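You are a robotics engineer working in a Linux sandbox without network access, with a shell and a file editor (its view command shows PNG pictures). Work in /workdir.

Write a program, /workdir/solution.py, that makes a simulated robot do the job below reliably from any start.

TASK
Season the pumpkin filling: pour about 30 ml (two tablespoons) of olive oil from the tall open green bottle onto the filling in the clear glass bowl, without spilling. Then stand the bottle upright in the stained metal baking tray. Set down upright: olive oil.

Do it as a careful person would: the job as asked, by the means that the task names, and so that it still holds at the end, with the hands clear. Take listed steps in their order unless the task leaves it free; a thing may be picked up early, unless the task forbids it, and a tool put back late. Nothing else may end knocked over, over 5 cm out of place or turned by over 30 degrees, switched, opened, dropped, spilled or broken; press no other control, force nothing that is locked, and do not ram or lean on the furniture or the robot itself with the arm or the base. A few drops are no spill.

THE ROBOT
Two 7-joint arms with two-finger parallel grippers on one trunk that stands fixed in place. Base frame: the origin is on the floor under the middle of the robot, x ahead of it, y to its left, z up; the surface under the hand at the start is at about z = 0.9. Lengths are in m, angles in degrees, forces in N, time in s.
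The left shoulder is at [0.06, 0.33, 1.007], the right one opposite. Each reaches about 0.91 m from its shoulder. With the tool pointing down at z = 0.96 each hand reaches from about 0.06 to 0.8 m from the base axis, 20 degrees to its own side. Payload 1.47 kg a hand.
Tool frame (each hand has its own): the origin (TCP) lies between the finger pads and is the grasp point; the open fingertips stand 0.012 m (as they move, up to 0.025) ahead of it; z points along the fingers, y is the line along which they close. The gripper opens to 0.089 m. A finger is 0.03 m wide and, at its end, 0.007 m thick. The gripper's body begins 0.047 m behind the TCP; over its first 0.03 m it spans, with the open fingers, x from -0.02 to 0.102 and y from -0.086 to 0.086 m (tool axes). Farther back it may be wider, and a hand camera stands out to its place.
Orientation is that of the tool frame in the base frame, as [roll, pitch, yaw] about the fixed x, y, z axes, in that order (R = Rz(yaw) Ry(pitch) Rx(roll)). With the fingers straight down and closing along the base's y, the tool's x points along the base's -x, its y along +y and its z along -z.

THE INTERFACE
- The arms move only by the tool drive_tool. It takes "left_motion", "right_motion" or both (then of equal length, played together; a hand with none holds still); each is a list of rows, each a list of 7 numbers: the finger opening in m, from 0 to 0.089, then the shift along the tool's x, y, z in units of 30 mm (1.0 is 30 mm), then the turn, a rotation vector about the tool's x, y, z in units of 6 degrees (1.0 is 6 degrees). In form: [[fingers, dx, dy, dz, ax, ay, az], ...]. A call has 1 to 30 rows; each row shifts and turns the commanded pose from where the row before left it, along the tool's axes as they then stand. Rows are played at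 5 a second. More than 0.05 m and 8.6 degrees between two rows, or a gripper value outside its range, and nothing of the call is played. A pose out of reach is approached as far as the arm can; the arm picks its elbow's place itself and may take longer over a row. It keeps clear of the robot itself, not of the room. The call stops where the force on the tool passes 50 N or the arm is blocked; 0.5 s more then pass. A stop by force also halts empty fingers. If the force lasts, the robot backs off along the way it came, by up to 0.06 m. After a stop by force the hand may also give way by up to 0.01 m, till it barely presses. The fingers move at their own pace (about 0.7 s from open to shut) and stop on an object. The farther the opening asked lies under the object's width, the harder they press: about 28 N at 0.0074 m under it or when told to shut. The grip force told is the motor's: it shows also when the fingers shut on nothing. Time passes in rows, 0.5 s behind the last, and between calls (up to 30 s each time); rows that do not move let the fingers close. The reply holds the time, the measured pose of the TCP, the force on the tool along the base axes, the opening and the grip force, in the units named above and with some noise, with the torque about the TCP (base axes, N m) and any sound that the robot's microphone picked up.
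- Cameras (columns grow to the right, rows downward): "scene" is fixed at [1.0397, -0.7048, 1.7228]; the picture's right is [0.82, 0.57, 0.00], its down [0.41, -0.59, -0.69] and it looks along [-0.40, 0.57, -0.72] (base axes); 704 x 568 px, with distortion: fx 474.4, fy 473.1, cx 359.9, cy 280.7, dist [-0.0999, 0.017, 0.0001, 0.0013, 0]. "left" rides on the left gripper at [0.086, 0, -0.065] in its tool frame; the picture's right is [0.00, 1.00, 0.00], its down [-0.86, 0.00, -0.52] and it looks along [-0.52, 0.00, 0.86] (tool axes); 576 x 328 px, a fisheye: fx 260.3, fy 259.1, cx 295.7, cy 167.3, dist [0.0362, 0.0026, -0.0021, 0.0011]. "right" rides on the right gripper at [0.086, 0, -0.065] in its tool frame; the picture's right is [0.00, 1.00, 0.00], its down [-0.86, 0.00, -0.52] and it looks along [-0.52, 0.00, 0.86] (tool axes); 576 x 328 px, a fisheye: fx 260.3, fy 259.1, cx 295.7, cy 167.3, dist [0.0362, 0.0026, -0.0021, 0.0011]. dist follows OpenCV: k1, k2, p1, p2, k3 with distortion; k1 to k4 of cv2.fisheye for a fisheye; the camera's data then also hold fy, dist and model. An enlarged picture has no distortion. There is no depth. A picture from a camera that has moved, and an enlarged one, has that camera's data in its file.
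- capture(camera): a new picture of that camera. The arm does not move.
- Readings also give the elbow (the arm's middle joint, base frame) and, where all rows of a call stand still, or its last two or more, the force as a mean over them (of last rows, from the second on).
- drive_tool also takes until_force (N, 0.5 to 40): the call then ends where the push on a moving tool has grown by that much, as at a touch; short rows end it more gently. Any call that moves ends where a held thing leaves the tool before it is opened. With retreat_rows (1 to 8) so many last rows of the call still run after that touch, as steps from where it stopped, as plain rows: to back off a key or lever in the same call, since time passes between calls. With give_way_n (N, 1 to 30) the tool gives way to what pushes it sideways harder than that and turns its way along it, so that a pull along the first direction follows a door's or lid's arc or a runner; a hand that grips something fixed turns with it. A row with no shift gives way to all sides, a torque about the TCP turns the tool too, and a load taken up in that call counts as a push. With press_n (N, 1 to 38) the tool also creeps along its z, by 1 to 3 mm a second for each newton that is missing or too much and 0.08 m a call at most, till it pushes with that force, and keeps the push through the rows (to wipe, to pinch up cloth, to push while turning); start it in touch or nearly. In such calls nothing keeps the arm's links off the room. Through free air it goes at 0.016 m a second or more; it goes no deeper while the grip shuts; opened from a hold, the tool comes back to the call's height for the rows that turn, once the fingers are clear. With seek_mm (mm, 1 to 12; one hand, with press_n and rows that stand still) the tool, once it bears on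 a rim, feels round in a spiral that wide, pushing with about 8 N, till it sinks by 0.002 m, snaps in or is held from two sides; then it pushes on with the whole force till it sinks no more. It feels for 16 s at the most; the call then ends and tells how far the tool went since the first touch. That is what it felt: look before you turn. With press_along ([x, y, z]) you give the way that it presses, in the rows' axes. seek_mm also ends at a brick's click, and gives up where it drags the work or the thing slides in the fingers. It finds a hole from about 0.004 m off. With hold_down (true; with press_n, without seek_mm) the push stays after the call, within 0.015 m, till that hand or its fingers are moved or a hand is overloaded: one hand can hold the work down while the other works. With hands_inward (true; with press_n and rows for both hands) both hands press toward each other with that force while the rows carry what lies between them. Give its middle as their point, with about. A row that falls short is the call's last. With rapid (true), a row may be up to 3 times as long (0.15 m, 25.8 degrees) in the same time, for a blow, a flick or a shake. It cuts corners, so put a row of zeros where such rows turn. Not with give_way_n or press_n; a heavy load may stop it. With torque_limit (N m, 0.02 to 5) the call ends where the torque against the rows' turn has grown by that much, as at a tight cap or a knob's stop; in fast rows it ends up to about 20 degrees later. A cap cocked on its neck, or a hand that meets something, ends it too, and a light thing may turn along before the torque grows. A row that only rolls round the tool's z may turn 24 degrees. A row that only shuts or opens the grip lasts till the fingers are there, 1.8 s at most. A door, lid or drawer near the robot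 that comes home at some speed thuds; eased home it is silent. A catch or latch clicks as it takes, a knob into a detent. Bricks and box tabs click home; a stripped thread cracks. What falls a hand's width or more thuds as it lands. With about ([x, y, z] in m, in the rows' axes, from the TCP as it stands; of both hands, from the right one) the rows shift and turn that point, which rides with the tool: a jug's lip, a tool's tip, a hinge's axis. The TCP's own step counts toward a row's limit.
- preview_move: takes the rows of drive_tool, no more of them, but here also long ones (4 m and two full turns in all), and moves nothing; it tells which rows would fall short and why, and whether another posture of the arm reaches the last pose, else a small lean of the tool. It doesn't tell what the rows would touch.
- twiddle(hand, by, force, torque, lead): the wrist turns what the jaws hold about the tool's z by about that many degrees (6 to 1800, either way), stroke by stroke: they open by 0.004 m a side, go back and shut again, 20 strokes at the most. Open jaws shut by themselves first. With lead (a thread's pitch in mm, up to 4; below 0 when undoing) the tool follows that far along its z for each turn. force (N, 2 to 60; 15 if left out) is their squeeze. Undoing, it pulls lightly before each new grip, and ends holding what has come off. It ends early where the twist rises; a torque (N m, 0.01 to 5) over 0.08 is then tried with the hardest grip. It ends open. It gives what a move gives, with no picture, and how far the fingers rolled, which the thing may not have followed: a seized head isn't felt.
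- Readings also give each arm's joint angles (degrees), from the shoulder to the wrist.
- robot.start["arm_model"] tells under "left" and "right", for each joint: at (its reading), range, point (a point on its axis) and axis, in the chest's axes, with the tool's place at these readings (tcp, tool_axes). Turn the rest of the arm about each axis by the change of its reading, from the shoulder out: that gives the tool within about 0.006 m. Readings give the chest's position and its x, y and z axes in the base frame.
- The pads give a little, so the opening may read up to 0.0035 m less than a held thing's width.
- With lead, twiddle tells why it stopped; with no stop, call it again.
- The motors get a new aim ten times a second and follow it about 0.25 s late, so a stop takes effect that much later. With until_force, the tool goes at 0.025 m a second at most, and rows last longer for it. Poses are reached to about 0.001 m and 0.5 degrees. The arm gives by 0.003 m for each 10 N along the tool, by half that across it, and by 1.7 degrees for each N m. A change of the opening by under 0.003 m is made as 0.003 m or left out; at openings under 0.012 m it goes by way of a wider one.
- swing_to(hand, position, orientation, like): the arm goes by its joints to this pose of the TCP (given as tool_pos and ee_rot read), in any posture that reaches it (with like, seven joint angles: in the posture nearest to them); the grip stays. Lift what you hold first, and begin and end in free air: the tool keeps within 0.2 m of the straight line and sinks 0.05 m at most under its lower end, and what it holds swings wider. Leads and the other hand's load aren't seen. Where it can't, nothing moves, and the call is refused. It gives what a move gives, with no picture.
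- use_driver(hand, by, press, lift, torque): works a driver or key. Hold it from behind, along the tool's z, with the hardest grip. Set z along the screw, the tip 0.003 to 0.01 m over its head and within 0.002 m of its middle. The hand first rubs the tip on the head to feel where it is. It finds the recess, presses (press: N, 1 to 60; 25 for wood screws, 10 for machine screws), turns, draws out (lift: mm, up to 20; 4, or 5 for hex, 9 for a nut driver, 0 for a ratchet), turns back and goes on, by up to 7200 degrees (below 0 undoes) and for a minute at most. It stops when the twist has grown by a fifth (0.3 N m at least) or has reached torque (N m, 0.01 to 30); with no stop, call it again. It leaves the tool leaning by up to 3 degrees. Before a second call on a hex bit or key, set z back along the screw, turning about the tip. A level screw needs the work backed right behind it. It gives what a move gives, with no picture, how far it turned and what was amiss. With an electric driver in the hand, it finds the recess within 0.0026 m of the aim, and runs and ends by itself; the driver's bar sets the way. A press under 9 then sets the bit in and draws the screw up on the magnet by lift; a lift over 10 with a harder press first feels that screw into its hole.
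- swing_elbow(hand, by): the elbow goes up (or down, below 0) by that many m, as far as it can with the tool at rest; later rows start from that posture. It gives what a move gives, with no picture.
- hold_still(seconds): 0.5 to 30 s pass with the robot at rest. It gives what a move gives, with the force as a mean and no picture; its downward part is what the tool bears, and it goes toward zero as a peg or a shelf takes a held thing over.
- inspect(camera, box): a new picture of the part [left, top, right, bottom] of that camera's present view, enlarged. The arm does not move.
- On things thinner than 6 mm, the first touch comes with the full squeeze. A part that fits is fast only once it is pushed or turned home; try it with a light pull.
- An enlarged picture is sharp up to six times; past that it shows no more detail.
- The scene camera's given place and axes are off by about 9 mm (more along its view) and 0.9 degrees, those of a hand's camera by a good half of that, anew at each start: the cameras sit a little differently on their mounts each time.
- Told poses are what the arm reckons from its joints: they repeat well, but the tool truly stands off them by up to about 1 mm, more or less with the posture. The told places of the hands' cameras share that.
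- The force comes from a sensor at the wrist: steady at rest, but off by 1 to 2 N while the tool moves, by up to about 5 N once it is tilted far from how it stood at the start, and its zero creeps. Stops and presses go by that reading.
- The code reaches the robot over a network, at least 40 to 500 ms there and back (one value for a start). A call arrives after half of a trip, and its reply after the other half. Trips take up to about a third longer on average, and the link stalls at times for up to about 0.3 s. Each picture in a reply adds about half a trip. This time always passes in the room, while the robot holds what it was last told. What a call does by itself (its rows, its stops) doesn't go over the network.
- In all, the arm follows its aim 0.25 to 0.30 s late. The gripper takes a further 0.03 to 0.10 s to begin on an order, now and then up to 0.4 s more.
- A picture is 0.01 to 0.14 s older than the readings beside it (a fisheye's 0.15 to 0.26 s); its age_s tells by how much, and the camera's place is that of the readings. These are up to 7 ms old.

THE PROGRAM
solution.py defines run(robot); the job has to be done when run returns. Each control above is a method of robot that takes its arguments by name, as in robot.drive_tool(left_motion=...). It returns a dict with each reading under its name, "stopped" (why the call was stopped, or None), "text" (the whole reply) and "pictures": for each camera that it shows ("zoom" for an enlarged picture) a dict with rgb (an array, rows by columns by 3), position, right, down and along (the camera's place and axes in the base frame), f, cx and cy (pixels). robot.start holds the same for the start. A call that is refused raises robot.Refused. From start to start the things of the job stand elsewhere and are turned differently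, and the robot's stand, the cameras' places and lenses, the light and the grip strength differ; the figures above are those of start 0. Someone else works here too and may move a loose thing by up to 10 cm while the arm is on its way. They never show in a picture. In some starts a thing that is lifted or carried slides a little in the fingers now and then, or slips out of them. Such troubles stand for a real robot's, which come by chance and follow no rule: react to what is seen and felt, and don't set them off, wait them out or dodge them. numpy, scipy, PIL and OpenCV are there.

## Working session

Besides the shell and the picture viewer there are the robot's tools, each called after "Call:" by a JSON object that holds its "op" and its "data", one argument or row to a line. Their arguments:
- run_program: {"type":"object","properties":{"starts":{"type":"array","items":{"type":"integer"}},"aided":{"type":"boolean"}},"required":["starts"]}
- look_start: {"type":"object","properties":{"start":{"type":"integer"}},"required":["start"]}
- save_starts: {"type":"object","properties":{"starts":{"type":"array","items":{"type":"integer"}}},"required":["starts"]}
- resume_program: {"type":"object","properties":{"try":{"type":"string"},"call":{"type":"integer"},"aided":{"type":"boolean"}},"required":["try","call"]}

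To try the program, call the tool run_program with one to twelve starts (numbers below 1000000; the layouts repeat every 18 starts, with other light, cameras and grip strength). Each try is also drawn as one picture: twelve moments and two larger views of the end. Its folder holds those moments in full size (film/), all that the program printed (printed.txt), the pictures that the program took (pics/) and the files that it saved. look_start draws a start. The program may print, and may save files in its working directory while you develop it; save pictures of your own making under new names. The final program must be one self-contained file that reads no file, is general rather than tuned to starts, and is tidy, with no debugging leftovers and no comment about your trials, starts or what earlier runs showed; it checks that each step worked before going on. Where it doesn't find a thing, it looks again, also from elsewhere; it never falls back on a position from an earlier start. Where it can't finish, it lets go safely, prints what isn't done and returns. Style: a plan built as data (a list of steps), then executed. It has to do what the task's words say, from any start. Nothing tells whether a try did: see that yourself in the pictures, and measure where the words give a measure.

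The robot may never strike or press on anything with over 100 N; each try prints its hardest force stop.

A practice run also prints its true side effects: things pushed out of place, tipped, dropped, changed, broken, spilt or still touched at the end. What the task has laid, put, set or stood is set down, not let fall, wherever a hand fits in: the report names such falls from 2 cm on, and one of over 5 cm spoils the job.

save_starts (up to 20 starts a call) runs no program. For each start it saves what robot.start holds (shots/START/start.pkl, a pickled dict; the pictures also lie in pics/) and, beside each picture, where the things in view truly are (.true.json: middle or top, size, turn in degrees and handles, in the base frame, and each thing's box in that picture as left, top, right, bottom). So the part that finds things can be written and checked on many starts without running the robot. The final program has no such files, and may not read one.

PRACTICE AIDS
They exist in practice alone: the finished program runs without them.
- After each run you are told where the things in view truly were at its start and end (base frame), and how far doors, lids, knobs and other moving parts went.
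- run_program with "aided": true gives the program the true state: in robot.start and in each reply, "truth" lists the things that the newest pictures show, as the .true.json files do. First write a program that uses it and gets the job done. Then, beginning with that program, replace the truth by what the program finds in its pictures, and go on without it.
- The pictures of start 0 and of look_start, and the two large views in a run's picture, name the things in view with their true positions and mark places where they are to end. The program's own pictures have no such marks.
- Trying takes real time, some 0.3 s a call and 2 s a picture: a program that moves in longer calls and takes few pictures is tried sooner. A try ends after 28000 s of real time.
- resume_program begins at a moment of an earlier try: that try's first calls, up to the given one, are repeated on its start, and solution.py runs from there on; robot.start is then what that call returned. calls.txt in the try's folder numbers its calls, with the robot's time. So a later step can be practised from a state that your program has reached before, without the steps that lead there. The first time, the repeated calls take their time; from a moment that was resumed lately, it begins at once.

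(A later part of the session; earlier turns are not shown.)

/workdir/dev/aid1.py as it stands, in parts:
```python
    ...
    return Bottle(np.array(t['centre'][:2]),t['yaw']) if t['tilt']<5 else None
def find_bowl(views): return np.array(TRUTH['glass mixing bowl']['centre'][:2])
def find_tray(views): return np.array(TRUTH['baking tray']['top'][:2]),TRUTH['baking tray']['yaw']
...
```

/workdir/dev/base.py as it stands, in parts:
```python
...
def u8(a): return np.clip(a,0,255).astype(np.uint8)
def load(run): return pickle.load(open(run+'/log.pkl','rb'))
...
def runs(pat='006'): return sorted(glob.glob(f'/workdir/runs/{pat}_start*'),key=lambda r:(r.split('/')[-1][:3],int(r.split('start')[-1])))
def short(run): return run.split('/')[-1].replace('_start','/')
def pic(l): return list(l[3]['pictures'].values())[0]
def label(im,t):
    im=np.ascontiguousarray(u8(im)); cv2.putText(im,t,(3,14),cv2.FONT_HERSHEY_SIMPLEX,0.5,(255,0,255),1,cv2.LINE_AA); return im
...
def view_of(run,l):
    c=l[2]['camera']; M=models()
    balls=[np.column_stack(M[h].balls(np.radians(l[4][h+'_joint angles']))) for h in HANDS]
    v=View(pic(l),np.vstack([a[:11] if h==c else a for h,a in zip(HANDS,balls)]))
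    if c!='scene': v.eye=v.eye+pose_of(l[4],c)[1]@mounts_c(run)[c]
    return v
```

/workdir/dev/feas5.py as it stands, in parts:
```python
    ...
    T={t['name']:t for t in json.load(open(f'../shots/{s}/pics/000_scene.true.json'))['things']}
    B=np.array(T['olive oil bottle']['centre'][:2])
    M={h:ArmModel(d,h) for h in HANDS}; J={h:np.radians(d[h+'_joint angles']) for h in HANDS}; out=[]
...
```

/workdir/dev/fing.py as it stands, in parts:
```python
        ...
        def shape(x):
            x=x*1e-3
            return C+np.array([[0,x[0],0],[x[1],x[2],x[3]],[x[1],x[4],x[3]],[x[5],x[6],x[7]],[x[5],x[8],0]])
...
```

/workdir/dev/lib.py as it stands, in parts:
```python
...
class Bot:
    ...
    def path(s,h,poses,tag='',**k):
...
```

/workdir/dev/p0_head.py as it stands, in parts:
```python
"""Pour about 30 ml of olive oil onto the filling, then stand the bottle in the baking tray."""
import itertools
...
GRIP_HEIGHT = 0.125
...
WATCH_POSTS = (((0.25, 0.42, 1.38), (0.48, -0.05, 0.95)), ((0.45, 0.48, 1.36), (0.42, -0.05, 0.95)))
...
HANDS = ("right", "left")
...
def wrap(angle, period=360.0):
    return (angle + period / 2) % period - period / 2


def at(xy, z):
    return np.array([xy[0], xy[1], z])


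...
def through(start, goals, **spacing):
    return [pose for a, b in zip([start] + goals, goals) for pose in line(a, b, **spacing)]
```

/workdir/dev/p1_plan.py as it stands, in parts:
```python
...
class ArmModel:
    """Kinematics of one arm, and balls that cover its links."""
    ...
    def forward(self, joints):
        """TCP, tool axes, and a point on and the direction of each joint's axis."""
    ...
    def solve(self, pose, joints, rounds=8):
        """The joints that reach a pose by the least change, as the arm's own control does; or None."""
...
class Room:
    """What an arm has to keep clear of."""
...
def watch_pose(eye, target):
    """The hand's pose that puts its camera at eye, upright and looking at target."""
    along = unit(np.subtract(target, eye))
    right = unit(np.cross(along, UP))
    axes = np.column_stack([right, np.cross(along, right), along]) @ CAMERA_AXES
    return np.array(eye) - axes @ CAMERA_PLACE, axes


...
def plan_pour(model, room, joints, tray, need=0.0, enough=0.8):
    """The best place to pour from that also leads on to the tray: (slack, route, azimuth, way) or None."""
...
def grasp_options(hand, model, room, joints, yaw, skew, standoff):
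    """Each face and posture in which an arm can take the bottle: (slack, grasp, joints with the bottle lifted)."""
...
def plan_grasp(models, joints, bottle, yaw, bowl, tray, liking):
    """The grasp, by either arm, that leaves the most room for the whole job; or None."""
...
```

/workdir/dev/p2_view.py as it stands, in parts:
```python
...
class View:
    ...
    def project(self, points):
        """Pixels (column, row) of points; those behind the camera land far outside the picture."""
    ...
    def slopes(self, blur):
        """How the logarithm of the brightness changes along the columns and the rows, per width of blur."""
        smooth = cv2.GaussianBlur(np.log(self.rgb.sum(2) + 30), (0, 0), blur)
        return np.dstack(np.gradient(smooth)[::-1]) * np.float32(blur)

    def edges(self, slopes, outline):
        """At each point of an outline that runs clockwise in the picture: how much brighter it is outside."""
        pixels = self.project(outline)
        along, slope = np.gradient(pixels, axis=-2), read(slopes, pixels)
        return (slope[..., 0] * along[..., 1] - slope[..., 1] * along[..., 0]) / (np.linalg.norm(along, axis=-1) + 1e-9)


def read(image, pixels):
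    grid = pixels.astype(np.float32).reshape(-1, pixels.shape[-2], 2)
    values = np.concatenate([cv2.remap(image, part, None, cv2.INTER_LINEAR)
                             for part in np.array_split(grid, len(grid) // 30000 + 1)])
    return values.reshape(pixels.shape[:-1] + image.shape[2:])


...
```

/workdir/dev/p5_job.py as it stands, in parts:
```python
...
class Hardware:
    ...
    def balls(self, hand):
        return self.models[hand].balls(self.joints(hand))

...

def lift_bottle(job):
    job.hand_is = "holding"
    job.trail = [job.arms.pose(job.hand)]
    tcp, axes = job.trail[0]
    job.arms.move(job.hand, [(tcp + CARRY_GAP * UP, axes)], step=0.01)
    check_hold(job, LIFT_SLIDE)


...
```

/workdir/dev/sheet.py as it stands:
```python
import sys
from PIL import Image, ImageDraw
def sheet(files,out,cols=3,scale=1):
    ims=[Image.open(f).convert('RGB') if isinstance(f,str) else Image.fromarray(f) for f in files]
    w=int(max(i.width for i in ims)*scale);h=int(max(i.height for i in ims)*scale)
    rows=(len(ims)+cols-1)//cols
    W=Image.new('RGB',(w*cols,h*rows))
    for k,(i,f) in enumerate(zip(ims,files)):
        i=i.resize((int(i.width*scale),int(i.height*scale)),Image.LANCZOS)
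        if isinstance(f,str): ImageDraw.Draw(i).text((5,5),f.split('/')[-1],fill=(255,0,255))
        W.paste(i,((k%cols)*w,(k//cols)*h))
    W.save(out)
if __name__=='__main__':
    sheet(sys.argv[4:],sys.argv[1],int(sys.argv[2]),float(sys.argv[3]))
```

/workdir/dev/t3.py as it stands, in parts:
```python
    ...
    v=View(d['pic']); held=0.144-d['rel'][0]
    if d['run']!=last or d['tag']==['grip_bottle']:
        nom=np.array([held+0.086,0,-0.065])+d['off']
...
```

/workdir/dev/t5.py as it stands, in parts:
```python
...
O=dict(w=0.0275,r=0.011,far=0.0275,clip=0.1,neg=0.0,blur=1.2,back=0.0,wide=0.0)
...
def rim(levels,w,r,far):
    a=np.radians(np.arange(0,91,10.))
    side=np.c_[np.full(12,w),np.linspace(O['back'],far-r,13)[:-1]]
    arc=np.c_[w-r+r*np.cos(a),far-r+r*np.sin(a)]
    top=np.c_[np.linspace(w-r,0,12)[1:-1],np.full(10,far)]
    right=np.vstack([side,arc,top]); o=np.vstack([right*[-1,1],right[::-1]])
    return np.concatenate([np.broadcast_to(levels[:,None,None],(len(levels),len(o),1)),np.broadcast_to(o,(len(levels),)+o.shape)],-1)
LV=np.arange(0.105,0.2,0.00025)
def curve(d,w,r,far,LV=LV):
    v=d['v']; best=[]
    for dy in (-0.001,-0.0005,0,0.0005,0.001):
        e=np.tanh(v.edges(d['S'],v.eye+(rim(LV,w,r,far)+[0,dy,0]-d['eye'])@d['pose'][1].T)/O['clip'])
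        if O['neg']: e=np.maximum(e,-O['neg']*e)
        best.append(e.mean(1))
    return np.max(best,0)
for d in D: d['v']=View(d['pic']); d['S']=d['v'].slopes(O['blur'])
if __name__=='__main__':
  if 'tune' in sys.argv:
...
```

View /tmp/a.png

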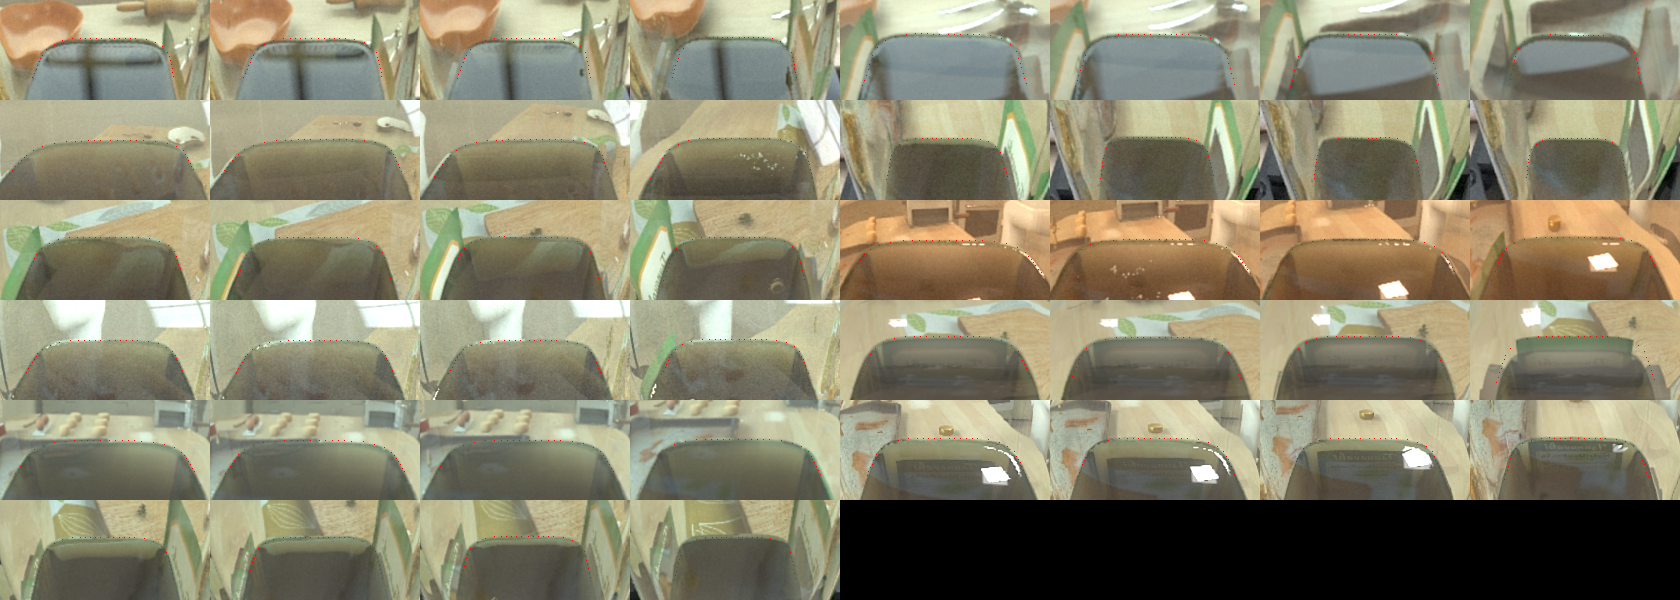

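```bash
cd /workdir/dev; cat feas5.py; cat > feas6.py <<'E'
exec(open('base.py').read())
import multiprocessing as mp
def job(s):
    d=pickle.load(open(f'/workdir/shots/{s}/start.pkl','rb')); T={t['name']:t for f in glob.glob(f'/workdir/shots/{s}/pics/*.true.json') for t in (lambda j:j if isinstance(j,list) else j['things'])(json.load(open(f)))}
    M={h:ArmModel(d,h) for h in HANDS}; J={}
    for h,side in zip(HANDS,(-1,1)):
        q=np.radians(d[h+'_joint angles']); p=M[h].forward(q)[:2]
        for pose in through(p,[(at(p[0],max(p[0][2],1.28)),p[1]),watch_pose(np.multiply(WATCH_POSTS[0][0],(1,side,1)),WATCH_POSTS[0][1])]):
            r=M[h].solve(pose,q); q=q if r is None else r
        J[h]=q
    b=T['olive oil bottle']; xy=np.array(b['centre'][:2]); bowl=np.array(T['glass mixing bowl']['centre'][:2]); tray=(np.array(T['baking tray']['top'][:2]),T['baking tray']['yaw'])
    out=[]
    for name,like in (('clear',lambda g:1.0 if abs(wrap(g.azimuth-b['yaw'],180))<45 else 1e-3),('label',lambda g:1.0 if abs(wrap(g.azimuth-b['yaw'],180))>45 else 1e-3)):
        t0=time.time(); g=plan_grasp(M,J,xy,b['yaw'],bowl,tray,like)
        if g is None or like(g)<0.5: out.append(name+': none'); continue
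        o=[h for h in HANDS if h!=g.hand][0]; room=Room(M[o].balls(J[o]),bowl,xy)
        opt=max([x for x in grasp_options(g.hand,M[g.hand],room,J[g.hand],b['yaw'],g.skew,g.standoff) if abs(x[1].azimuth-g.azimuth)<1 and np.allclose(x[1].hover,g.hover)],key=lambda x:x[0])
        p=plan_pour(M[g.hand],replace(room,bottle=None,held_at=GRIP_HEIGHT),opt[2],tray)
        out.append(f'{name}: {g.hand} az {g.azimuth:.0f} rel {wrap(g.azimuth-b["yaw"]):.0f} skew {g.skew} so {g.standoff} slack {opt[0]:.2f} {p[0]:.2f} t {time.time()-t0:.0f}')
    return s,xy,out
if __name__=='__main__':
    with mp.Pool(2) as P:
        for r in P.imap(job,range(18)): print(*r,flush=True)
E
OMP_NUM_THREADS=1 timeout 560 python feas6.py
```

```text
exec(open('base.py').read())
for s in range(18):
    d=pickle.load(open(f'../shots/{s}/start.pkl','rb'))
    T={t['name']:t for t in json.load(open(f'../shots/{s}/pics/000_scene.true.json'))['things']}
    B=np.array(T['olive oil bottle']['centre'][:2])
    M={h:ArmModel(d,h) for h in HANDS}; J={h:np.radians(d[h+'_joint angles']) for h in HANDS}; out=[]
    for eye,target in WATCH_POSTS+WATCH_POSTS[:1]:
      for h,o,sg in (('right','left',-1),('left','right',1)):
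        q=J[h]; p=M[h].forward(q)[:2]
        up=(at(p[0],max(p[0][2],1.31)),p[1]); w=watch_pose(np.multiply(eye,(1,sg,1)),target)
        room=Room(M[o].balls(J[o]),None,B); g=[];lim=[];lo=[]
        for pose in through(p,[up,w],step=0.025,angle=6):
            q=M[h].solve(pose,q); g.append(room.gap(M[h],q)); lim.append(np.minimum(q-M[h].range[:,0],M[h].range[:,1]-q).min())
            c,r=M[h].balls(q); lo.append((c[8:,2]-r[8:]).min())
        J[h]=q; out.append((round(min(g[1:]),3),round(min(lim),2),round(min(lo[3:]),2)))
    print(s,np.array(out).tolist())
0 [0.439 0.095] ['clear: right az 38 rel 0 skew 0 so 0.1 slack 0.81 0.83 t 1', 'label: right az 128 rel 90 skew 0 so 0.1 slack 0.90 0.83 t 0']
1 [0.492 0.035] ['clear: right az 6 rel -180 skew 0 so 0.1 slack 0.92 0.83 t 1', 'label: right az 96 rel -90 skew 0 so 0.1 slack 0.92 0.83 t 1']
2 [ 0.289 -0.074] ['clear: right az 105 rel -180 skew 0 so 0.1 slack 0.92 0.85 t 0', 'label: none']
3 [ 0.325 -0.011] ['clear: left az -121 rel 0 skew 0 so 0.1 slack 0.92 0.50 t 4', 'label: right az 149 rel -90 skew 0 so 0.1 slack 0.92 0.84 t 0']
4 [ 0.434 -0.065] ['clear: right az 70 rel 0 skew 0 so 0.1 slack 0.91 0.83 t 1', 'label: right az -20 rel -90 skew 0 so 0.1 slack 0.92 0.83 t 1']
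5 [0.496 0.082] ['clear: right az 66 rel -180 skew 0 so 0.1 slack 0.92 0.83 t 0', 'label: right az -24 rel 90 skew 0 so 0.1 slack 0.92 0.83 t 0']
6 [ 0.261 -0.146] ['clear: left az -108 rel -180 skew 0 so 0.1 slack 0.92 0.83 t 0', 'label: right az 162 rel 90 skew 0 so 0.1 slack 0.92 0.84 t 0']
7 [0.242 0.03 ] ['clear: right az 137 rel -180 skew 0 so 0.1 slack 0.92 0.83 t 0', 'label: left az -133 rel -90 skew 0 so 0.1 slack 0.92 0.83 t 1']
8 [0.495 0.026] ['clear: right az 66 rel 0 skew 0 so 0.1 slack 0.92 0.83 t 1', 'label: left az -24 rel -90 skew 0 so 0.1 slack 0.90 0.84 t 1']
9 [ 0.472 -0.309] ['clear: right az 76 rel -180 skew 0 so 0.075 slack 0.92 0.83 t 1', 'label: left az -21 rel 83 skew -7 so 0.075 slack 0.12 0.83 t 2']
10 [ 0.471 -0.116] ['clear: right az 74 rel -180 skew 0 so 0.1 slack 0.92 0.83 t 1', 'label: right az -16 rel 90 skew 0 so 0.1 slack 0.92 0.83 t 1']
11 [ 0.215 -0.009] ['clear: right az 108 rel 0 skew 0 so 0.1 slack 0.92 0.83 t 0', 'label: left az -162 rel 90 skew 0 so 0.075 slack 0.82 0.83 t 1']
12 [0.403 0.104] ['clear: right az 76 rel 0 skew 0 so 0.1 slack 0.90 0.83 t 1', 'label: right az -7 rel -83 skew 7 so 0.075 slack 0.34 0.83 t 1']
13 [0.428 0.041] ['clear: right az 2 rel 0 skew 0 so 0.1 slack 0.92 0.84 t 1', 'label: right az 92 rel 90 skew 0 so 0.1 slack 0.92 0.84 t 1']
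14 [0.466 0.033] ['clear: right az 35 rel -180 skew 0 so 0.1 slack 0.51 0.83 t 0', 'label: right az 125 rel -90 skew 0 so 0.1 slack 0.87 0.84 t 0']
15 [0.274 0.033] ['clear: left az -134 rel -166 skew 14 so 0.075 slack 0.92 0.11 t 9', 'label: right az 122 rel 90 skew 0 so 0.1 slack 0.92 0.84 t 0']
16 [ 0.255 -0.14 ] ['clear: left az -157 rel 0 skew 0 so 0.075 slack 0.20 0.82 t 1', 'label: right az 113 rel -90 skew 0 so 0.1 slack 0.92 0.84 t 0']
17 [0.48  0.025] ['clear: right az -3 rel 0 skew 0 so 0.1 slack 0.92 0.83 t 1', 'label: right az 87 rel 90 skew 0 so 0.1 slack 0.92 0.83 t 1']
```

```bash
cd /workdir/dev; cat > v4.py <<'E'
import sys; sys.argv+=['w=0.0263','r=0.013']
exec(open('t5.py').read().replace("if __name__=='__main__':","if 0:"))
out=[]
for d in D:
    if d['run'][:3]!='006' or (d['tag']!=['pour2'] and d['tag']!=['grip_bottle']): continue
    if d['run'][4:] not in('18','19','21','24','26','30'): continue
    v=d['v']; c=curve(d,O['w'],O['r'],O['far']); L=LV[c.argmax()]
    if L>0.19: L={'24':0.178,'26':0.17}[d['run'][4:]]
    p=v.project(v.eye+(np.array([L,0,0.02])-d['eye'])@d['pose'][1].T).astype(int)
    im=v.rgb[p[1]-45:p[1]+45,p[0]-90:p[0]+90]; im=u8(255*(im/np.percentile(im,97))**0.75)
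    out.append(label(cv2.resize(im,None,fx=1.9,fy=1.9,interpolation=cv2.INTER_CUBIC),d['run'][4:]))
sheet(out,'/tmp/a.png',5,1)
E
python v4.py
```

```text
(no output)
```

View /tmp/a.png

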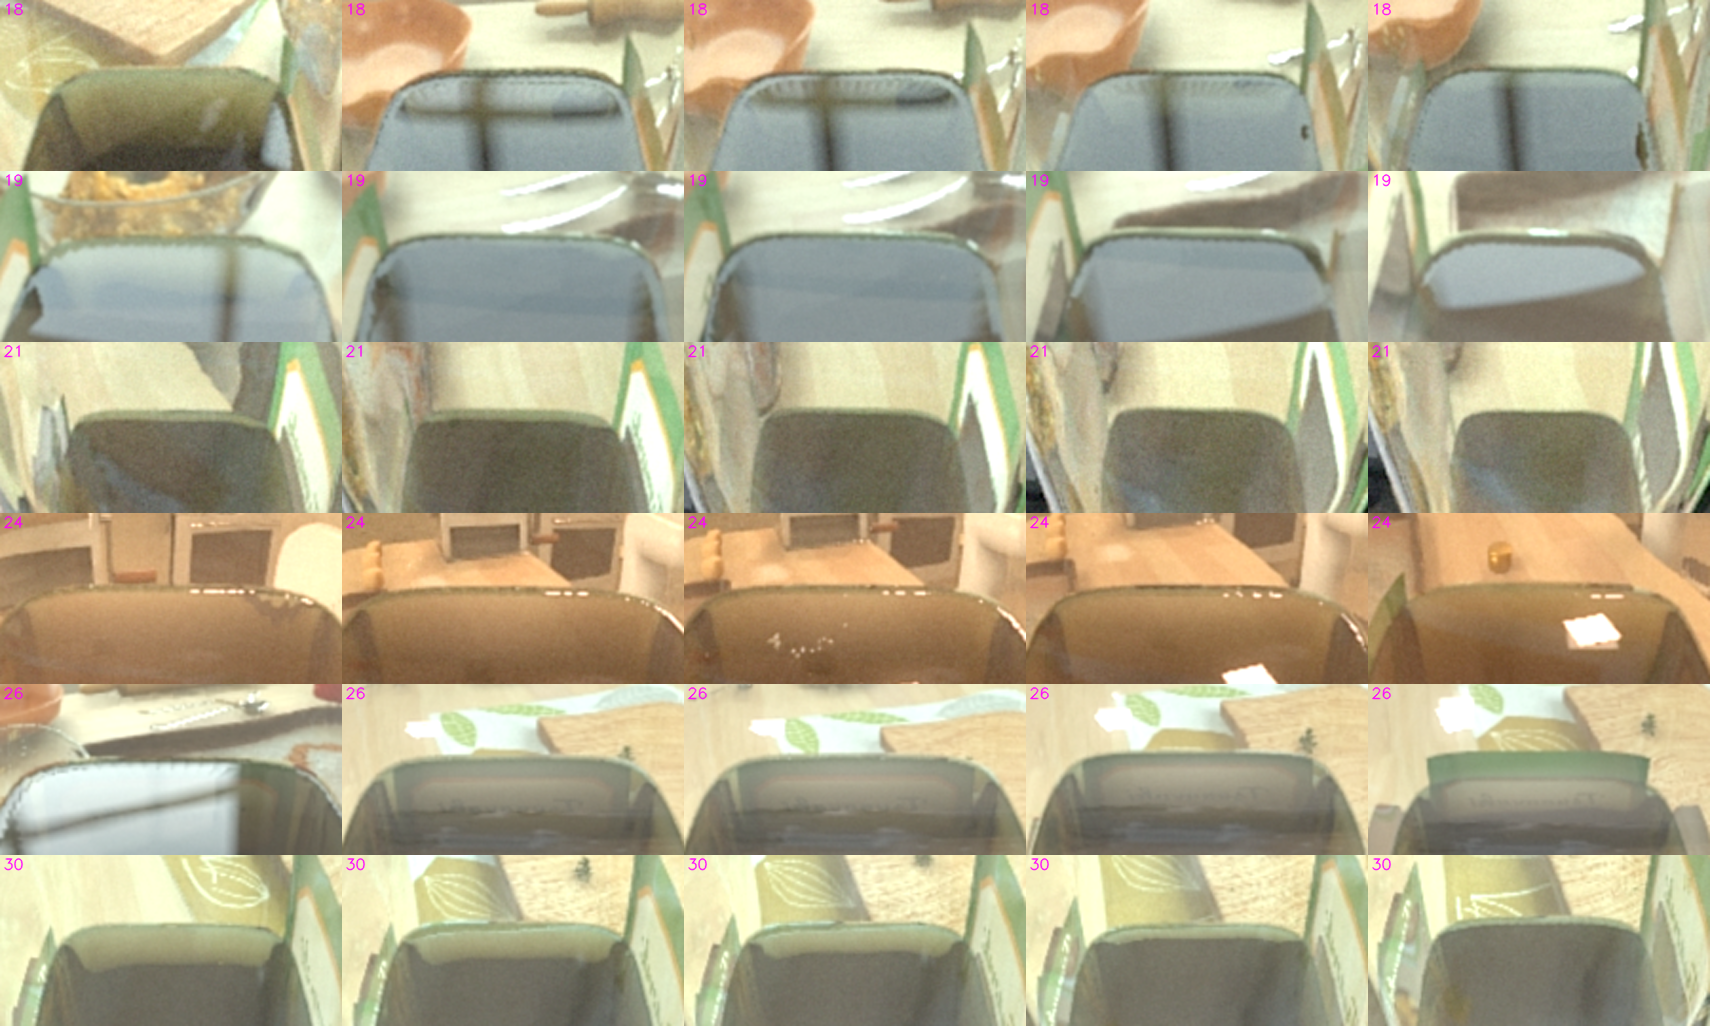

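```bash
cd /workdir/dev; cat > t6.py <<'E'
import sys; sys.argv+=['w=0.0263','r=0.013']
exec(open('t5.py').read().replace("if __name__=='__main__':","if 0:"))
if not os.path.exists('ref.pkl'):
    ref={}
    for d in D:
        L=LV[curve(d,0.026,0.013,0.0275).argmax()]; r=d['run'][4:]
        if L>0.19: L={'24':0.178,'26':0.1697}[r]
        if r=='21' and d['tag']==['lift_bottle']: L=0.1338
        ref[d['run'],d['i']]=L
    ref[[k for k in ref if k[0]=='006/26'][-1]]=0.1605
    pickle.dump(ref,open('ref.pkl','wb'))
ref=pickle.load(open('ref.pkl','rb'))
D=[d for d in D if ref[d['run'],d['i']]>0.106]
def feats(d,blur,w,r,dys=(-0.001,-0.0005,0,0.0005,0.001),chan=None):
    v=d['v']; S=v.slopes(blur) if chan is None else np.dstack(np.gradient(cv2.GaussianBlur(np.log(v.rgb@np.float32(chan)+30),(0,0),blur))[::-1])*np.float32(blur)
    return np.array([v.edges(S,v.eye+(rim(LV,w,r,0.0275)+[0,dy,0]-d['eye'])@d['pose'][1].T) for dy in dys])
def report(name,curves):
    M=[];E=[]
    for d,c in zip(D,curves):
        t=ref[d['run'],d['i']]; dd=np.abs(LV-t); M.append(c[dd<0.0013].max()-c[dd>0.0025].max())
    M=np.array(M); o=np.argsort(M)[:6]
    print(name,'neg',(M<0).sum(),'p10/25/50',np.percentile(M,[10,25,50]).round(2),[f"{D[i]['run'][4:]}:{D[i]['i']}:{M[i]:.2f}" for i in o])
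if __name__=='__main__':
  for blur in (0.8,1.2):
    for chan in (None,(0,0,3)):
        F=[feats(d,blur,0.0263,0.013,chan=chan) for d in D]
        for clip in (0.03,0.06,0.1):
            for neg in (-1,0,0.5):
                report((blur,chan,clip,neg),[(lambda e:np.maximum(e,-neg*e))(np.tanh(f/clip)).mean(2).max(0) for f in F])
E
python t6.py
```

```text
(0.8, None, 0.03, -1) neg 6 p10/25/50 [0.06 0.22 0.32] ['24:15:-0.28', '24:18:-0.22', '26:45:-0.15', '18:25:-0.15', '21:19:-0.06', '18:45:-0.03']
(0.8, None, 0.03, 0) neg 5 p10/25/50 [0.06 0.21 0.29] ['26:45:-0.13', '24:15:-0.12', '18:25:-0.03', '21:19:-0.03', '24:18:-0.02', '18:45:0.02']
(0.8, None, 0.03, 0.5) neg 2 p10/25/50 [0.08 0.21 0.27] ['26:45:-0.07', '21:19:-0.01', '24:15:0.01', '18:25:0.01', '30:43:0.01', '18:33:0.05']
(0.8, None, 0.06, -1) neg 5 p10/25/50 [0.11 0.22 0.36] ['24:15:-0.19', '26:45:-0.16', '24:18:-0.13', '21:19:-0.02', '18:25:-0.00', '18:45:0.03']
(0.8, None, 0.06, 0) neg 2 p10/25/50 [0.11 0.22 0.34] ['26:45:-0.11', '24:15:-0.07', '21:19:0.00', '24:18:0.02', '18:25:0.06', '30:43:0.08']
(0.8, None, 0.06, 0.5) neg 1 p10/25/50 [0.12 0.21 0.32] ['26:45:-0.08', '24:15:0.01', '21:19:0.02', '30:43:0.04', '24:18:0.08', '18:25:0.09']
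(0.8, None, 0.1, -1) neg 3 p10/25/50 [0.11 0.22 0.31] ['26:45:-0.13', '24:15:-0.09', '24:18:-0.04', '21:19:0.01', '18:45:0.07', '58:112:0.08']
(0.8, None, 0.1, 0) neg 2 p10/25/50 [0.11 0.21 0.3 ] ['26:45:-0.09', '24:15:-0.02', '21:19:0.03', '24:18:0.06', '30:43:0.06', '58:112:0.08']
(0.8, None, 0.1, 0.5) neg 1 p10/25/50 [0.11 0.21 0.3 ] ['26:45:-0.07', '21:19:0.04', '24:15:0.04', '30:43:0.04', '58:112:0.08', '24:18:0.10']
(0.8, (0, 0, 3), 0.03, -1) neg 8 p10/25/50 [0.   0.15 0.27] ['18:25:-0.42', '18:33:-0.33', '24:15:-0.27', '24:18:-0.22', '26:45:-0.11', '18:39:-0.11']
(0.8, (0, 0, 3), 0.03, 0) neg 7 p10/25/50 [0.04 0.16 0.26] ['18:33:-0.13', '18:25:-0.13', '24:15:-0.11', '26:45:-0.08', '24:18:-0.02', '18:39:-0.01']
(0.8, (0, 0, 3), 0.03, 0.5) neg 0 p10/25/50 [0.06 0.16 0.25] ['18:25:0.00', '18:33:0.01', '26:45:0.01', '24:15:0.02', '21:19:0.02', '18:39:0.04']
(0.8, (0, 0, 3), 0.06, -1) neg 7 p10/25/50 [0.06 0.22 0.29] ['18:25:-0.27', '24:15:-0.19', '18:33:-0.17', '26:45:-0.12', '24:18:-0.12', '18:39:-0.04']
(0.8, (0, 0, 3), 0.06, 0) neg 4 p10/25/50 [0.09 0.2  0.3 ] ['24:15:-0.08', '26:45:-0.06', '18:33:-0.03', '18:25:-0.02', '24:18:0.01', '21:19:0.04']
(0.8, (0, 0, 3), 0.06, 0.5) neg 1 p10/25/50 [0.1  0.2  0.29] ['26:45:-0.01', '24:15:0.01', '21:19:0.05', '24:18:0.06', '30:37:0.08', '21:24:0.09']
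(0.8, (0, 0, 3), 0.1, -1) neg 5 p10/25/50 [0.07 0.18 0.26] ['18:25:-0.11', '24:15:-0.10', '26:45:-0.09', '18:33:-0.05', '24:18:-0.03', '18:39:0.04']
(0.8, (0, 0, 3), 0.1, 0) neg 2 p10/25/50 [0.09 0.19 0.26] ['26:45:-0.03', '24:15:-0.03', '24:18:0.05', '18:33:0.06', '21:19:0.06', '58:112:0.08']
(0.8, (0, 0, 3), 0.1, 0.5) neg 1 p10/25/50 [0.09 0.17 0.26] ['26:45:-0.00', '24:15:0.03', '21:19:0.07', '58:112:0.08', '30:37:0.08', '30:43:0.09']
(1.2, None, 0.03, -1) neg 9 p10/25/50 [-0.01  0.15  0.27] ['24:15:-0.33', '26:45:-0.28', '18:25:-0.26', '24:18:-0.24', '26:17:-0.08', '21:19:-0.07']
(1.2, None, 0.03, 0) neg 6 p10/25/50 [0.02 0.15 0.24] ['26:45:-0.16', '24:15:-0.14', '18:25:-0.09', '21:19:-0.06', '21:16:-0.03', '24:18:-0.01']
(1.2, None, 0.03, 0.5) neg 3 p10/25/50 [0.04 0.14 0.22] ['26:45:-0.06', '21:19:-0.05', '18:25:-0.03', '24:15:0.00', '21:16:0.00', '21:24:0.02']
(1.2, None, 0.06, -1) neg 5 p10/25/50 [0.07 0.21 0.34] ['24:15:-0.25', '26:45:-0.19', '24:18:-0.18', '18:25:-0.11', '21:19:-0.07', '26:17:0.01']
(1.2, None, 0.06, 0) neg 4 p10/25/50 [0.08 0.21 0.33] ['26:45:-0.12', '24:15:-0.09', '21:19:-0.04', '18:25:-0.00', '24:18:0.01', '21:16:0.05']
(1.2, None, 0.06, 0.5) neg 2 p10/25/50 [0.09 0.19 0.31] ['26:45:-0.07', '21:19:-0.03', '24:15:0.01', '18:25:0.05', '30:43:0.06', '21:16:0.07']
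(1.2, None, 0.1, -1) neg 4 p10/25/50 [0.08 0.21 0.33] ['26:45:-0.15', '24:15:-0.13', '24:18:-0.08', '21:19:-0.03', '18:25:0.03', '26:17:0.06']
(1.2, None, 0.1, 0) neg 3 p10/25/50 [0.09 0.2  0.32] ['26:45:-0.09', '24:15:-0.03', '21:19:-0.02', '24:18:0.05', '58:112:0.08', '30:43:0.09']
(1.2, None, 0.1, 0.5) neg 2 p10/25/50 [0.12 0.19 0.32] ['26:45:-0.06', '21:19:-0.00', '24:15:0.04', '30:43:0.06', '58:112:0.08', '21:24:0.09']
(1.2, (0, 0, 3), 0.03, -1) neg 14 p10/25/50 [-0.05  0.07  0.23] ['18:33:-0.44', '18:25:-0.39', '24:15:-0.33', '24:18:-0.26', '26:45:-0.23', '18:39:-0.17']
(1.2, (0, 0, 3), 0.03, 0) neg 12 p10/25/50 [-0.01  0.09  0.2 ] ['18:33:-0.17', '18:25:-0.17', '24:15:-0.14', '26:45:-0.10', '18:39:-0.04', '30:37:-0.04']
(1.2, (0, 0, 3), 0.03, 0.5) neg 7 p10/25/50 [0.02 0.1  0.19] ['18:25:-0.03', '30:37:-0.03', '18:33:-0.02', '21:19:-0.01', '24:15:-0.01', '21:16:-0.00']
(1.2, (0, 0, 3), 0.06, -1) neg 10 p10/25/50 [-0.01  0.13  0.28] ['18:25:-0.34', '18:33:-0.30', '24:15:-0.24', '24:18:-0.19', '26:45:-0.15', '18:39:-0.11']
(1.2, (0, 0, 3), 0.06, 0) neg 4 p10/25/50 [0.05 0.16 0.28] ['24:15:-0.10', '18:33:-0.08', '18:25:-0.08', '26:45:-0.05', '21:19:0.00', '30:37:0.00']
(1.2, (0, 0, 3), 0.06, 0.5) neg 0 p10/25/50 [0.08 0.17 0.27] ['26:45:0.00', '21:19:0.00', '30:37:0.01', '24:15:0.01', '21:24:0.07', '18:39:0.07']
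(1.2, (0, 0, 3), 0.1, -1) neg 7 p10/25/50 [0.03 0.18 0.26] ['18:25:-0.19', '18:33:-0.14', '24:15:-0.14', '26:45:-0.11', '24:18:-0.08', '26:17:-0.03']
(1.2, (0, 0, 3), 0.1, 0) neg 2 p10/25/50 [0.08 0.16 0.26] ['24:15:-0.04', '26:45:-0.02', '18:33:0.02', '30:37:0.03', '21:19:0.03', '18:25:0.03']
(1.2, (0, 0, 3), 0.1, 0.5) neg 0 p10/25/50 [0.11 0.17 0.26] ['26:45:0.01', '30:37:0.03', '21:19:0.03', '24:15:0.04', '19:20:0.07', '58:112:0.07']
```

```bash
cd /workdir/dev; cat > t7.py <<'E'
exec(open('t6.py').read().replace("if __name__=='__main__':\n  for blur","if 0:\n  for blur"))
dys=np.arange(-0.0012,0.0013,0.0004)
for blur,r in ((0.9,0.013),(0.9,0.011)):
    F=[np.stack([feats(d,blur,0.0263,r,dys,c) for c in ((3,0,0),(0,3,0),(0,0,3))],-1) for d in D]
    for mode in ('lum','col'):
      for clip in (0.08,):
        G=[]
        for f in F:
            lum=f.mean(-1); e=np.tanh(lum/clip)
            m=np.abs(e) if mode=='lum' else np.tanh(np.sqrt(lum**2+4*((f-lum[...,None])**2).mean(-1))/clip)
            G.append(0.75*m+0.25*e)
        for wf in (1,0.5):
          for half in (0,1):
            w=np.r_[np.ones(22),np.full(10,wf)]; w=np.r_[w,w[::-1]]; w/=w.sum()
            C=[(g@w).max(0) if not half else (g[...,:32]@w[:32]).max(0)+(g[...,32:]@w[32:]).max(0) for g in G]
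            report((blur,r,mode,clip,wf,half),C)
E
python t7.py
```

```text
(0.9, 0.013, 'lum', 0.08, 1, 0) neg 1 p10/25/50 [0.11 0.21 0.32] ['26:45:-0.08', '21:19:0.01', '24:15:0.02', '30:43:0.06', '58:112:0.09', '24:18:0.10']
(0.9, 0.013, 'lum', 0.08, 1, 1) neg 2 p10/25/50 [0.12 0.21 0.28] ['21:19:-0.04', '26:45:-0.03', '21:24:0.04', '21:16:0.05', '58:112:0.06', '24:15:0.08']
(0.9, 0.013, 'lum', 0.08, 0.5, 0) neg 1 p10/25/50 [0.12 0.2  0.32] ['26:45:-0.00', '30:43:0.01', '21:19:0.05', '18:25:0.11', '21:24:0.11', '18:33:0.12']
(0.9, 0.013, 'lum', 0.08, 0.5, 1) neg 1 p10/25/50 [0.12 0.19 0.23] ['21:19:-0.01', '30:43:0.04', '21:24:0.04', '26:45:0.05', '21:16:0.06', '58:112:0.09']
(0.9, 0.013, 'col', 0.08, 1, 0) neg 1 p10/25/50 [0.13 0.25 0.32] ['26:45:-0.08', '21:19:0.03', '30:43:0.04', '24:15:0.04', '21:24:0.09', '58:112:0.09']
(0.9, 0.013, 'col', 0.08, 1, 1) neg 1 p10/25/50 [0.13 0.23 0.28] ['21:19:-0.04', '26:45:0.01', '21:24:0.04', '21:16:0.05', '58:112:0.07', '30:43:0.07']
(0.9, 0.013, 'col', 0.08, 0.5, 0) neg 1 p10/25/50 [0.15 0.23 0.32] ['30:43:-0.01', '26:45:0.01', '21:19:0.07', '21:24:0.10', '21:16:0.12', '23:37:0.13']
(0.9, 0.013, 'col', 0.08, 0.5, 1) neg 1 p10/25/50 [0.14 0.2  0.23] ['21:19:-0.01', '30:43:0.03', '21:24:0.04', '21:16:0.05', '26:45:0.10', '58:112:0.10']
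(0.9, 0.011, 'lum', 0.08, 1, 0) neg 1 p10/25/50 [0.12 0.21 0.3 ] ['26:45:-0.09', '21:19:0.03', '24:15:0.05', '58:112:0.05', '21:24:0.09', '30:43:0.09']
(0.9, 0.011, 'lum', 0.08, 1, 1) neg 2 p10/25/50 [0.12 0.19 0.27] ['21:19:-0.04', '26:45:-0.03', '21:24:0.02', '21:16:0.04', '58:112:0.05', '19:17:0.06']
(0.9, 0.011, 'lum', 0.08, 0.5, 0) neg 0 p10/25/50 [0.14 0.19 0.29] ['26:45:0.02', '30:43:0.04', '21:19:0.07', '58:112:0.09', '21:24:0.10', '21:44:0.11']
(0.9, 0.011, 'lum', 0.08, 0.5, 1) neg 1 p10/25/50 [0.1  0.15 0.21] ['21:19:-0.01', '21:24:0.01', '19:17:0.04', '21:16:0.04', '26:45:0.08', '58:112:0.09']
(0.9, 0.011, 'col', 0.08, 1, 0) neg 1 p10/25/50 [0.13 0.25 0.31] ['26:45:-0.09', '21:19:0.04', '58:112:0.06', '30:43:0.07', '24:15:0.07', '21:24:0.08']
(0.9, 0.011, 'col', 0.08, 1, 1) neg 2 p10/25/50 [0.12 0.21 0.26] ['21:19:-0.04', '26:45:-0.01', '21:24:0.02', '21:16:0.03', '58:112:0.06', '19:17:0.10']
(0.9, 0.011, 'col', 0.08, 0.5, 0) neg 0 p10/25/50 [0.15 0.21 0.3 ] ['26:45:0.01', '30:43:0.02', '21:19:0.09', '21:24:0.09', '58:112:0.10', '21:44:0.11']
(0.9, 0.011, 'col', 0.08, 0.5, 1) neg 1 p10/25/50 [0.1  0.16 0.22] ['21:19:-0.01', '21:24:0.02', '21:16:0.04', '30:43:0.08', '19:17:0.08', '21:32:0.09']
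```

```bash
cd /workdir/dev; cat > flow.py <<'E'
exec(open('base.py').read())
from scipy.optimize import least_squares
ref=pickle.load(open('ref.pkl','rb')); D=[d for d in pickle.load(open('inhand2.pkl','rb')) if d['tag']==['pour2']]
def corr(d):
    L=ref[d['run'],d['i']]; e=d['eye']; entry=e[0]+(L-e[0])*(-e[2]-0.029)/(0.0275-e[2])
    return L-0.2*max(entry-0.19,0)
rows=[]
for r in runs('006'):
    ds=[d for d in D if d['run']==short(r)]
    if not ds: continue
    T=[float(l.split()[1]) for l in open(r+'/printed.txt') if l.startswith('tilt')]
    for a,b,t in zip(ds,ds[1:],T): rows.append((int(short(r)[4:]),corr(a)*1000,t,(corr(a)-corr(b))*1000,(b['eye'][0]-a['eye'][0])*1000))
R=np.array(rows); pickle.dump(R,open('flow.pkl','wb'))
def f(p,L,t): return p[0]*np.maximum(t-(p[1]+p[2]*(L-150)/10+p[3]*((L-150)/10)**2),0)**p[4]
o=least_squares(lambda p:f(p,R[:,1],R[:,2])-R[:,3],[3,85.5,-0.8,0,1.2],loss='soft_l1'); print(o.x.round(3),np.std(o.fun))
for r,e in zip(R,o.fun): print(r.round(1),round(e,1),round(r[2]-(o.x[1]+o.x[2]*(r[1]-150)/10+o.x[3]*((r[1]-150)/10)**2),2))
E
python flow.py
```

```text
[ 3.1600e-01  8.3654e+01 -7.5900e-01  1.4000e-02  2.4450e+00] 0.9299265307818042
[ 18.  156.7  85.9   3.7  -0.2] 0.1 2.75
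[ 18.  153.   87.1   6.2   0.2] 1.3 3.67
[ 1.800e+01  1.468e+02  8.840e+01  1.180e+01 -1.000e-01] 0.7 4.5
[ 19.  150.   86.5   3.5   0. ] 0.5 2.85
[ 19.  146.5  87.9   8.7   0.2] 0.5 3.98
[ 1.900e+01  1.378e+02  8.910e+01  1.580e+01 -1.000e-01] -3.3 4.5
[ 20.  174.   82.3   0.3   4.1] -0.2 0.39
[ 20.  173.8  83.5   0.9   3.6] 0.1 1.57
[ 20.  172.9  84.1   1.9  11.7] 0.0 2.11
[ 21.  134.   87.8   5.5   5.8] -1.2 2.9
[ 21.  128.5  89.2   7.5   4.2] 1.0 3.85
[2.10e+01 1.21e+02 9.03e+01 1.15e+01 1.00e-01] -0.2 4.33
[ 2.300e+01  1.579e+02  8.550e+01  2.900e+00 -1.000e-01] -0.1 2.44
[ 2.30e+01  1.55e+02  8.65e+01  6.50e+00 -1.00e-01] -1.0 3.22
[ 23.  148.5  87.5   7.7   0. ] 0.2 3.73
[ 24.  176.8  83.8   1.6   0. ] 0.3 2.08
[ 2.400e+01  1.752e+02  8.490e+01  4.400e+00 -1.000e-01] 0.5 3.07
[2.400e+01 1.708e+02 8.640e+01 1.090e+01 1.000e-01] 0.0 4.26
[ 25.  169.3  83.1  -0.2   0.2] 0.4 0.86
[ 2.500e+01  1.695e+02  8.480e+01  4.300e+00 -1.000e-01] -1.1 2.57
[ 25.  165.2  86.    6.2   0. ] 0.4 3.47
[ 26.  167.8  83.5  -0.2   0.3] 0.6 1.15
[ 26.  168.   84.8   2.7   3.1] 0.1 2.46
[ 26.  165.3  85.9   7.2   3.8] -1.0 3.37
[ 28.  173.4  82.9   0.    0. ] 0.3 0.94
[2.800e+01 1.734e+02 8.360e+01 1.200e+00 1.000e-01] -0.1 1.64
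[ 28.  172.2  85.4   5.8   0. ] 0.3 3.36
[ 29.  164.1  84.1   1.3  -0.3] -0.5 1.49
[2.900e+01 1.628e+02 8.570e+01 5.500e+00 1.000e-01] -0.9 2.99
[ 29.  157.3  86.5   8.5   0. ] -2.3 3.39
[ 30.  139.   87.3   3.5   0.2] 0.4 2.79
[ 30.  135.5  88.2   5.2   0. ] 1.1 3.42
[ 30.  130.3  89.5  11.5   0. ] -0.4 4.29
```

```bash
cd /workdir/dev; cat > v5.py <<'E'
exec(open('base.py').read())
out=[]
for r in runs('006'):
    L=load(r); zs=[l for l in L if l[0]=='inspect' and l[1]==['look_over_table']][:2]; hs=[l for l in L if l[0]=='capture' and l[1]==['line_up']][:2]
    if not zs or short(r)[4:] not in sys.argv[1:]: continue
    ims=[cv2.resize(pic(l)['rgb'],(328*pic(l)['rgb'].shape[1]//pic(l)['rgb'].shape[0],328),interpolation=cv2.INTER_AREA) for l in zs]+[pic(l)['rgb'][:,30:-30] for l in hs]
    row=np.hstack(ims); out.append(label(row,short(r)+str(pic(zs[0])['rgb'].shape)))
sheet(out,'/tmp/a.png',1,1)
E
python v5.py 18 21 24 25
```

```text
(no output)
```

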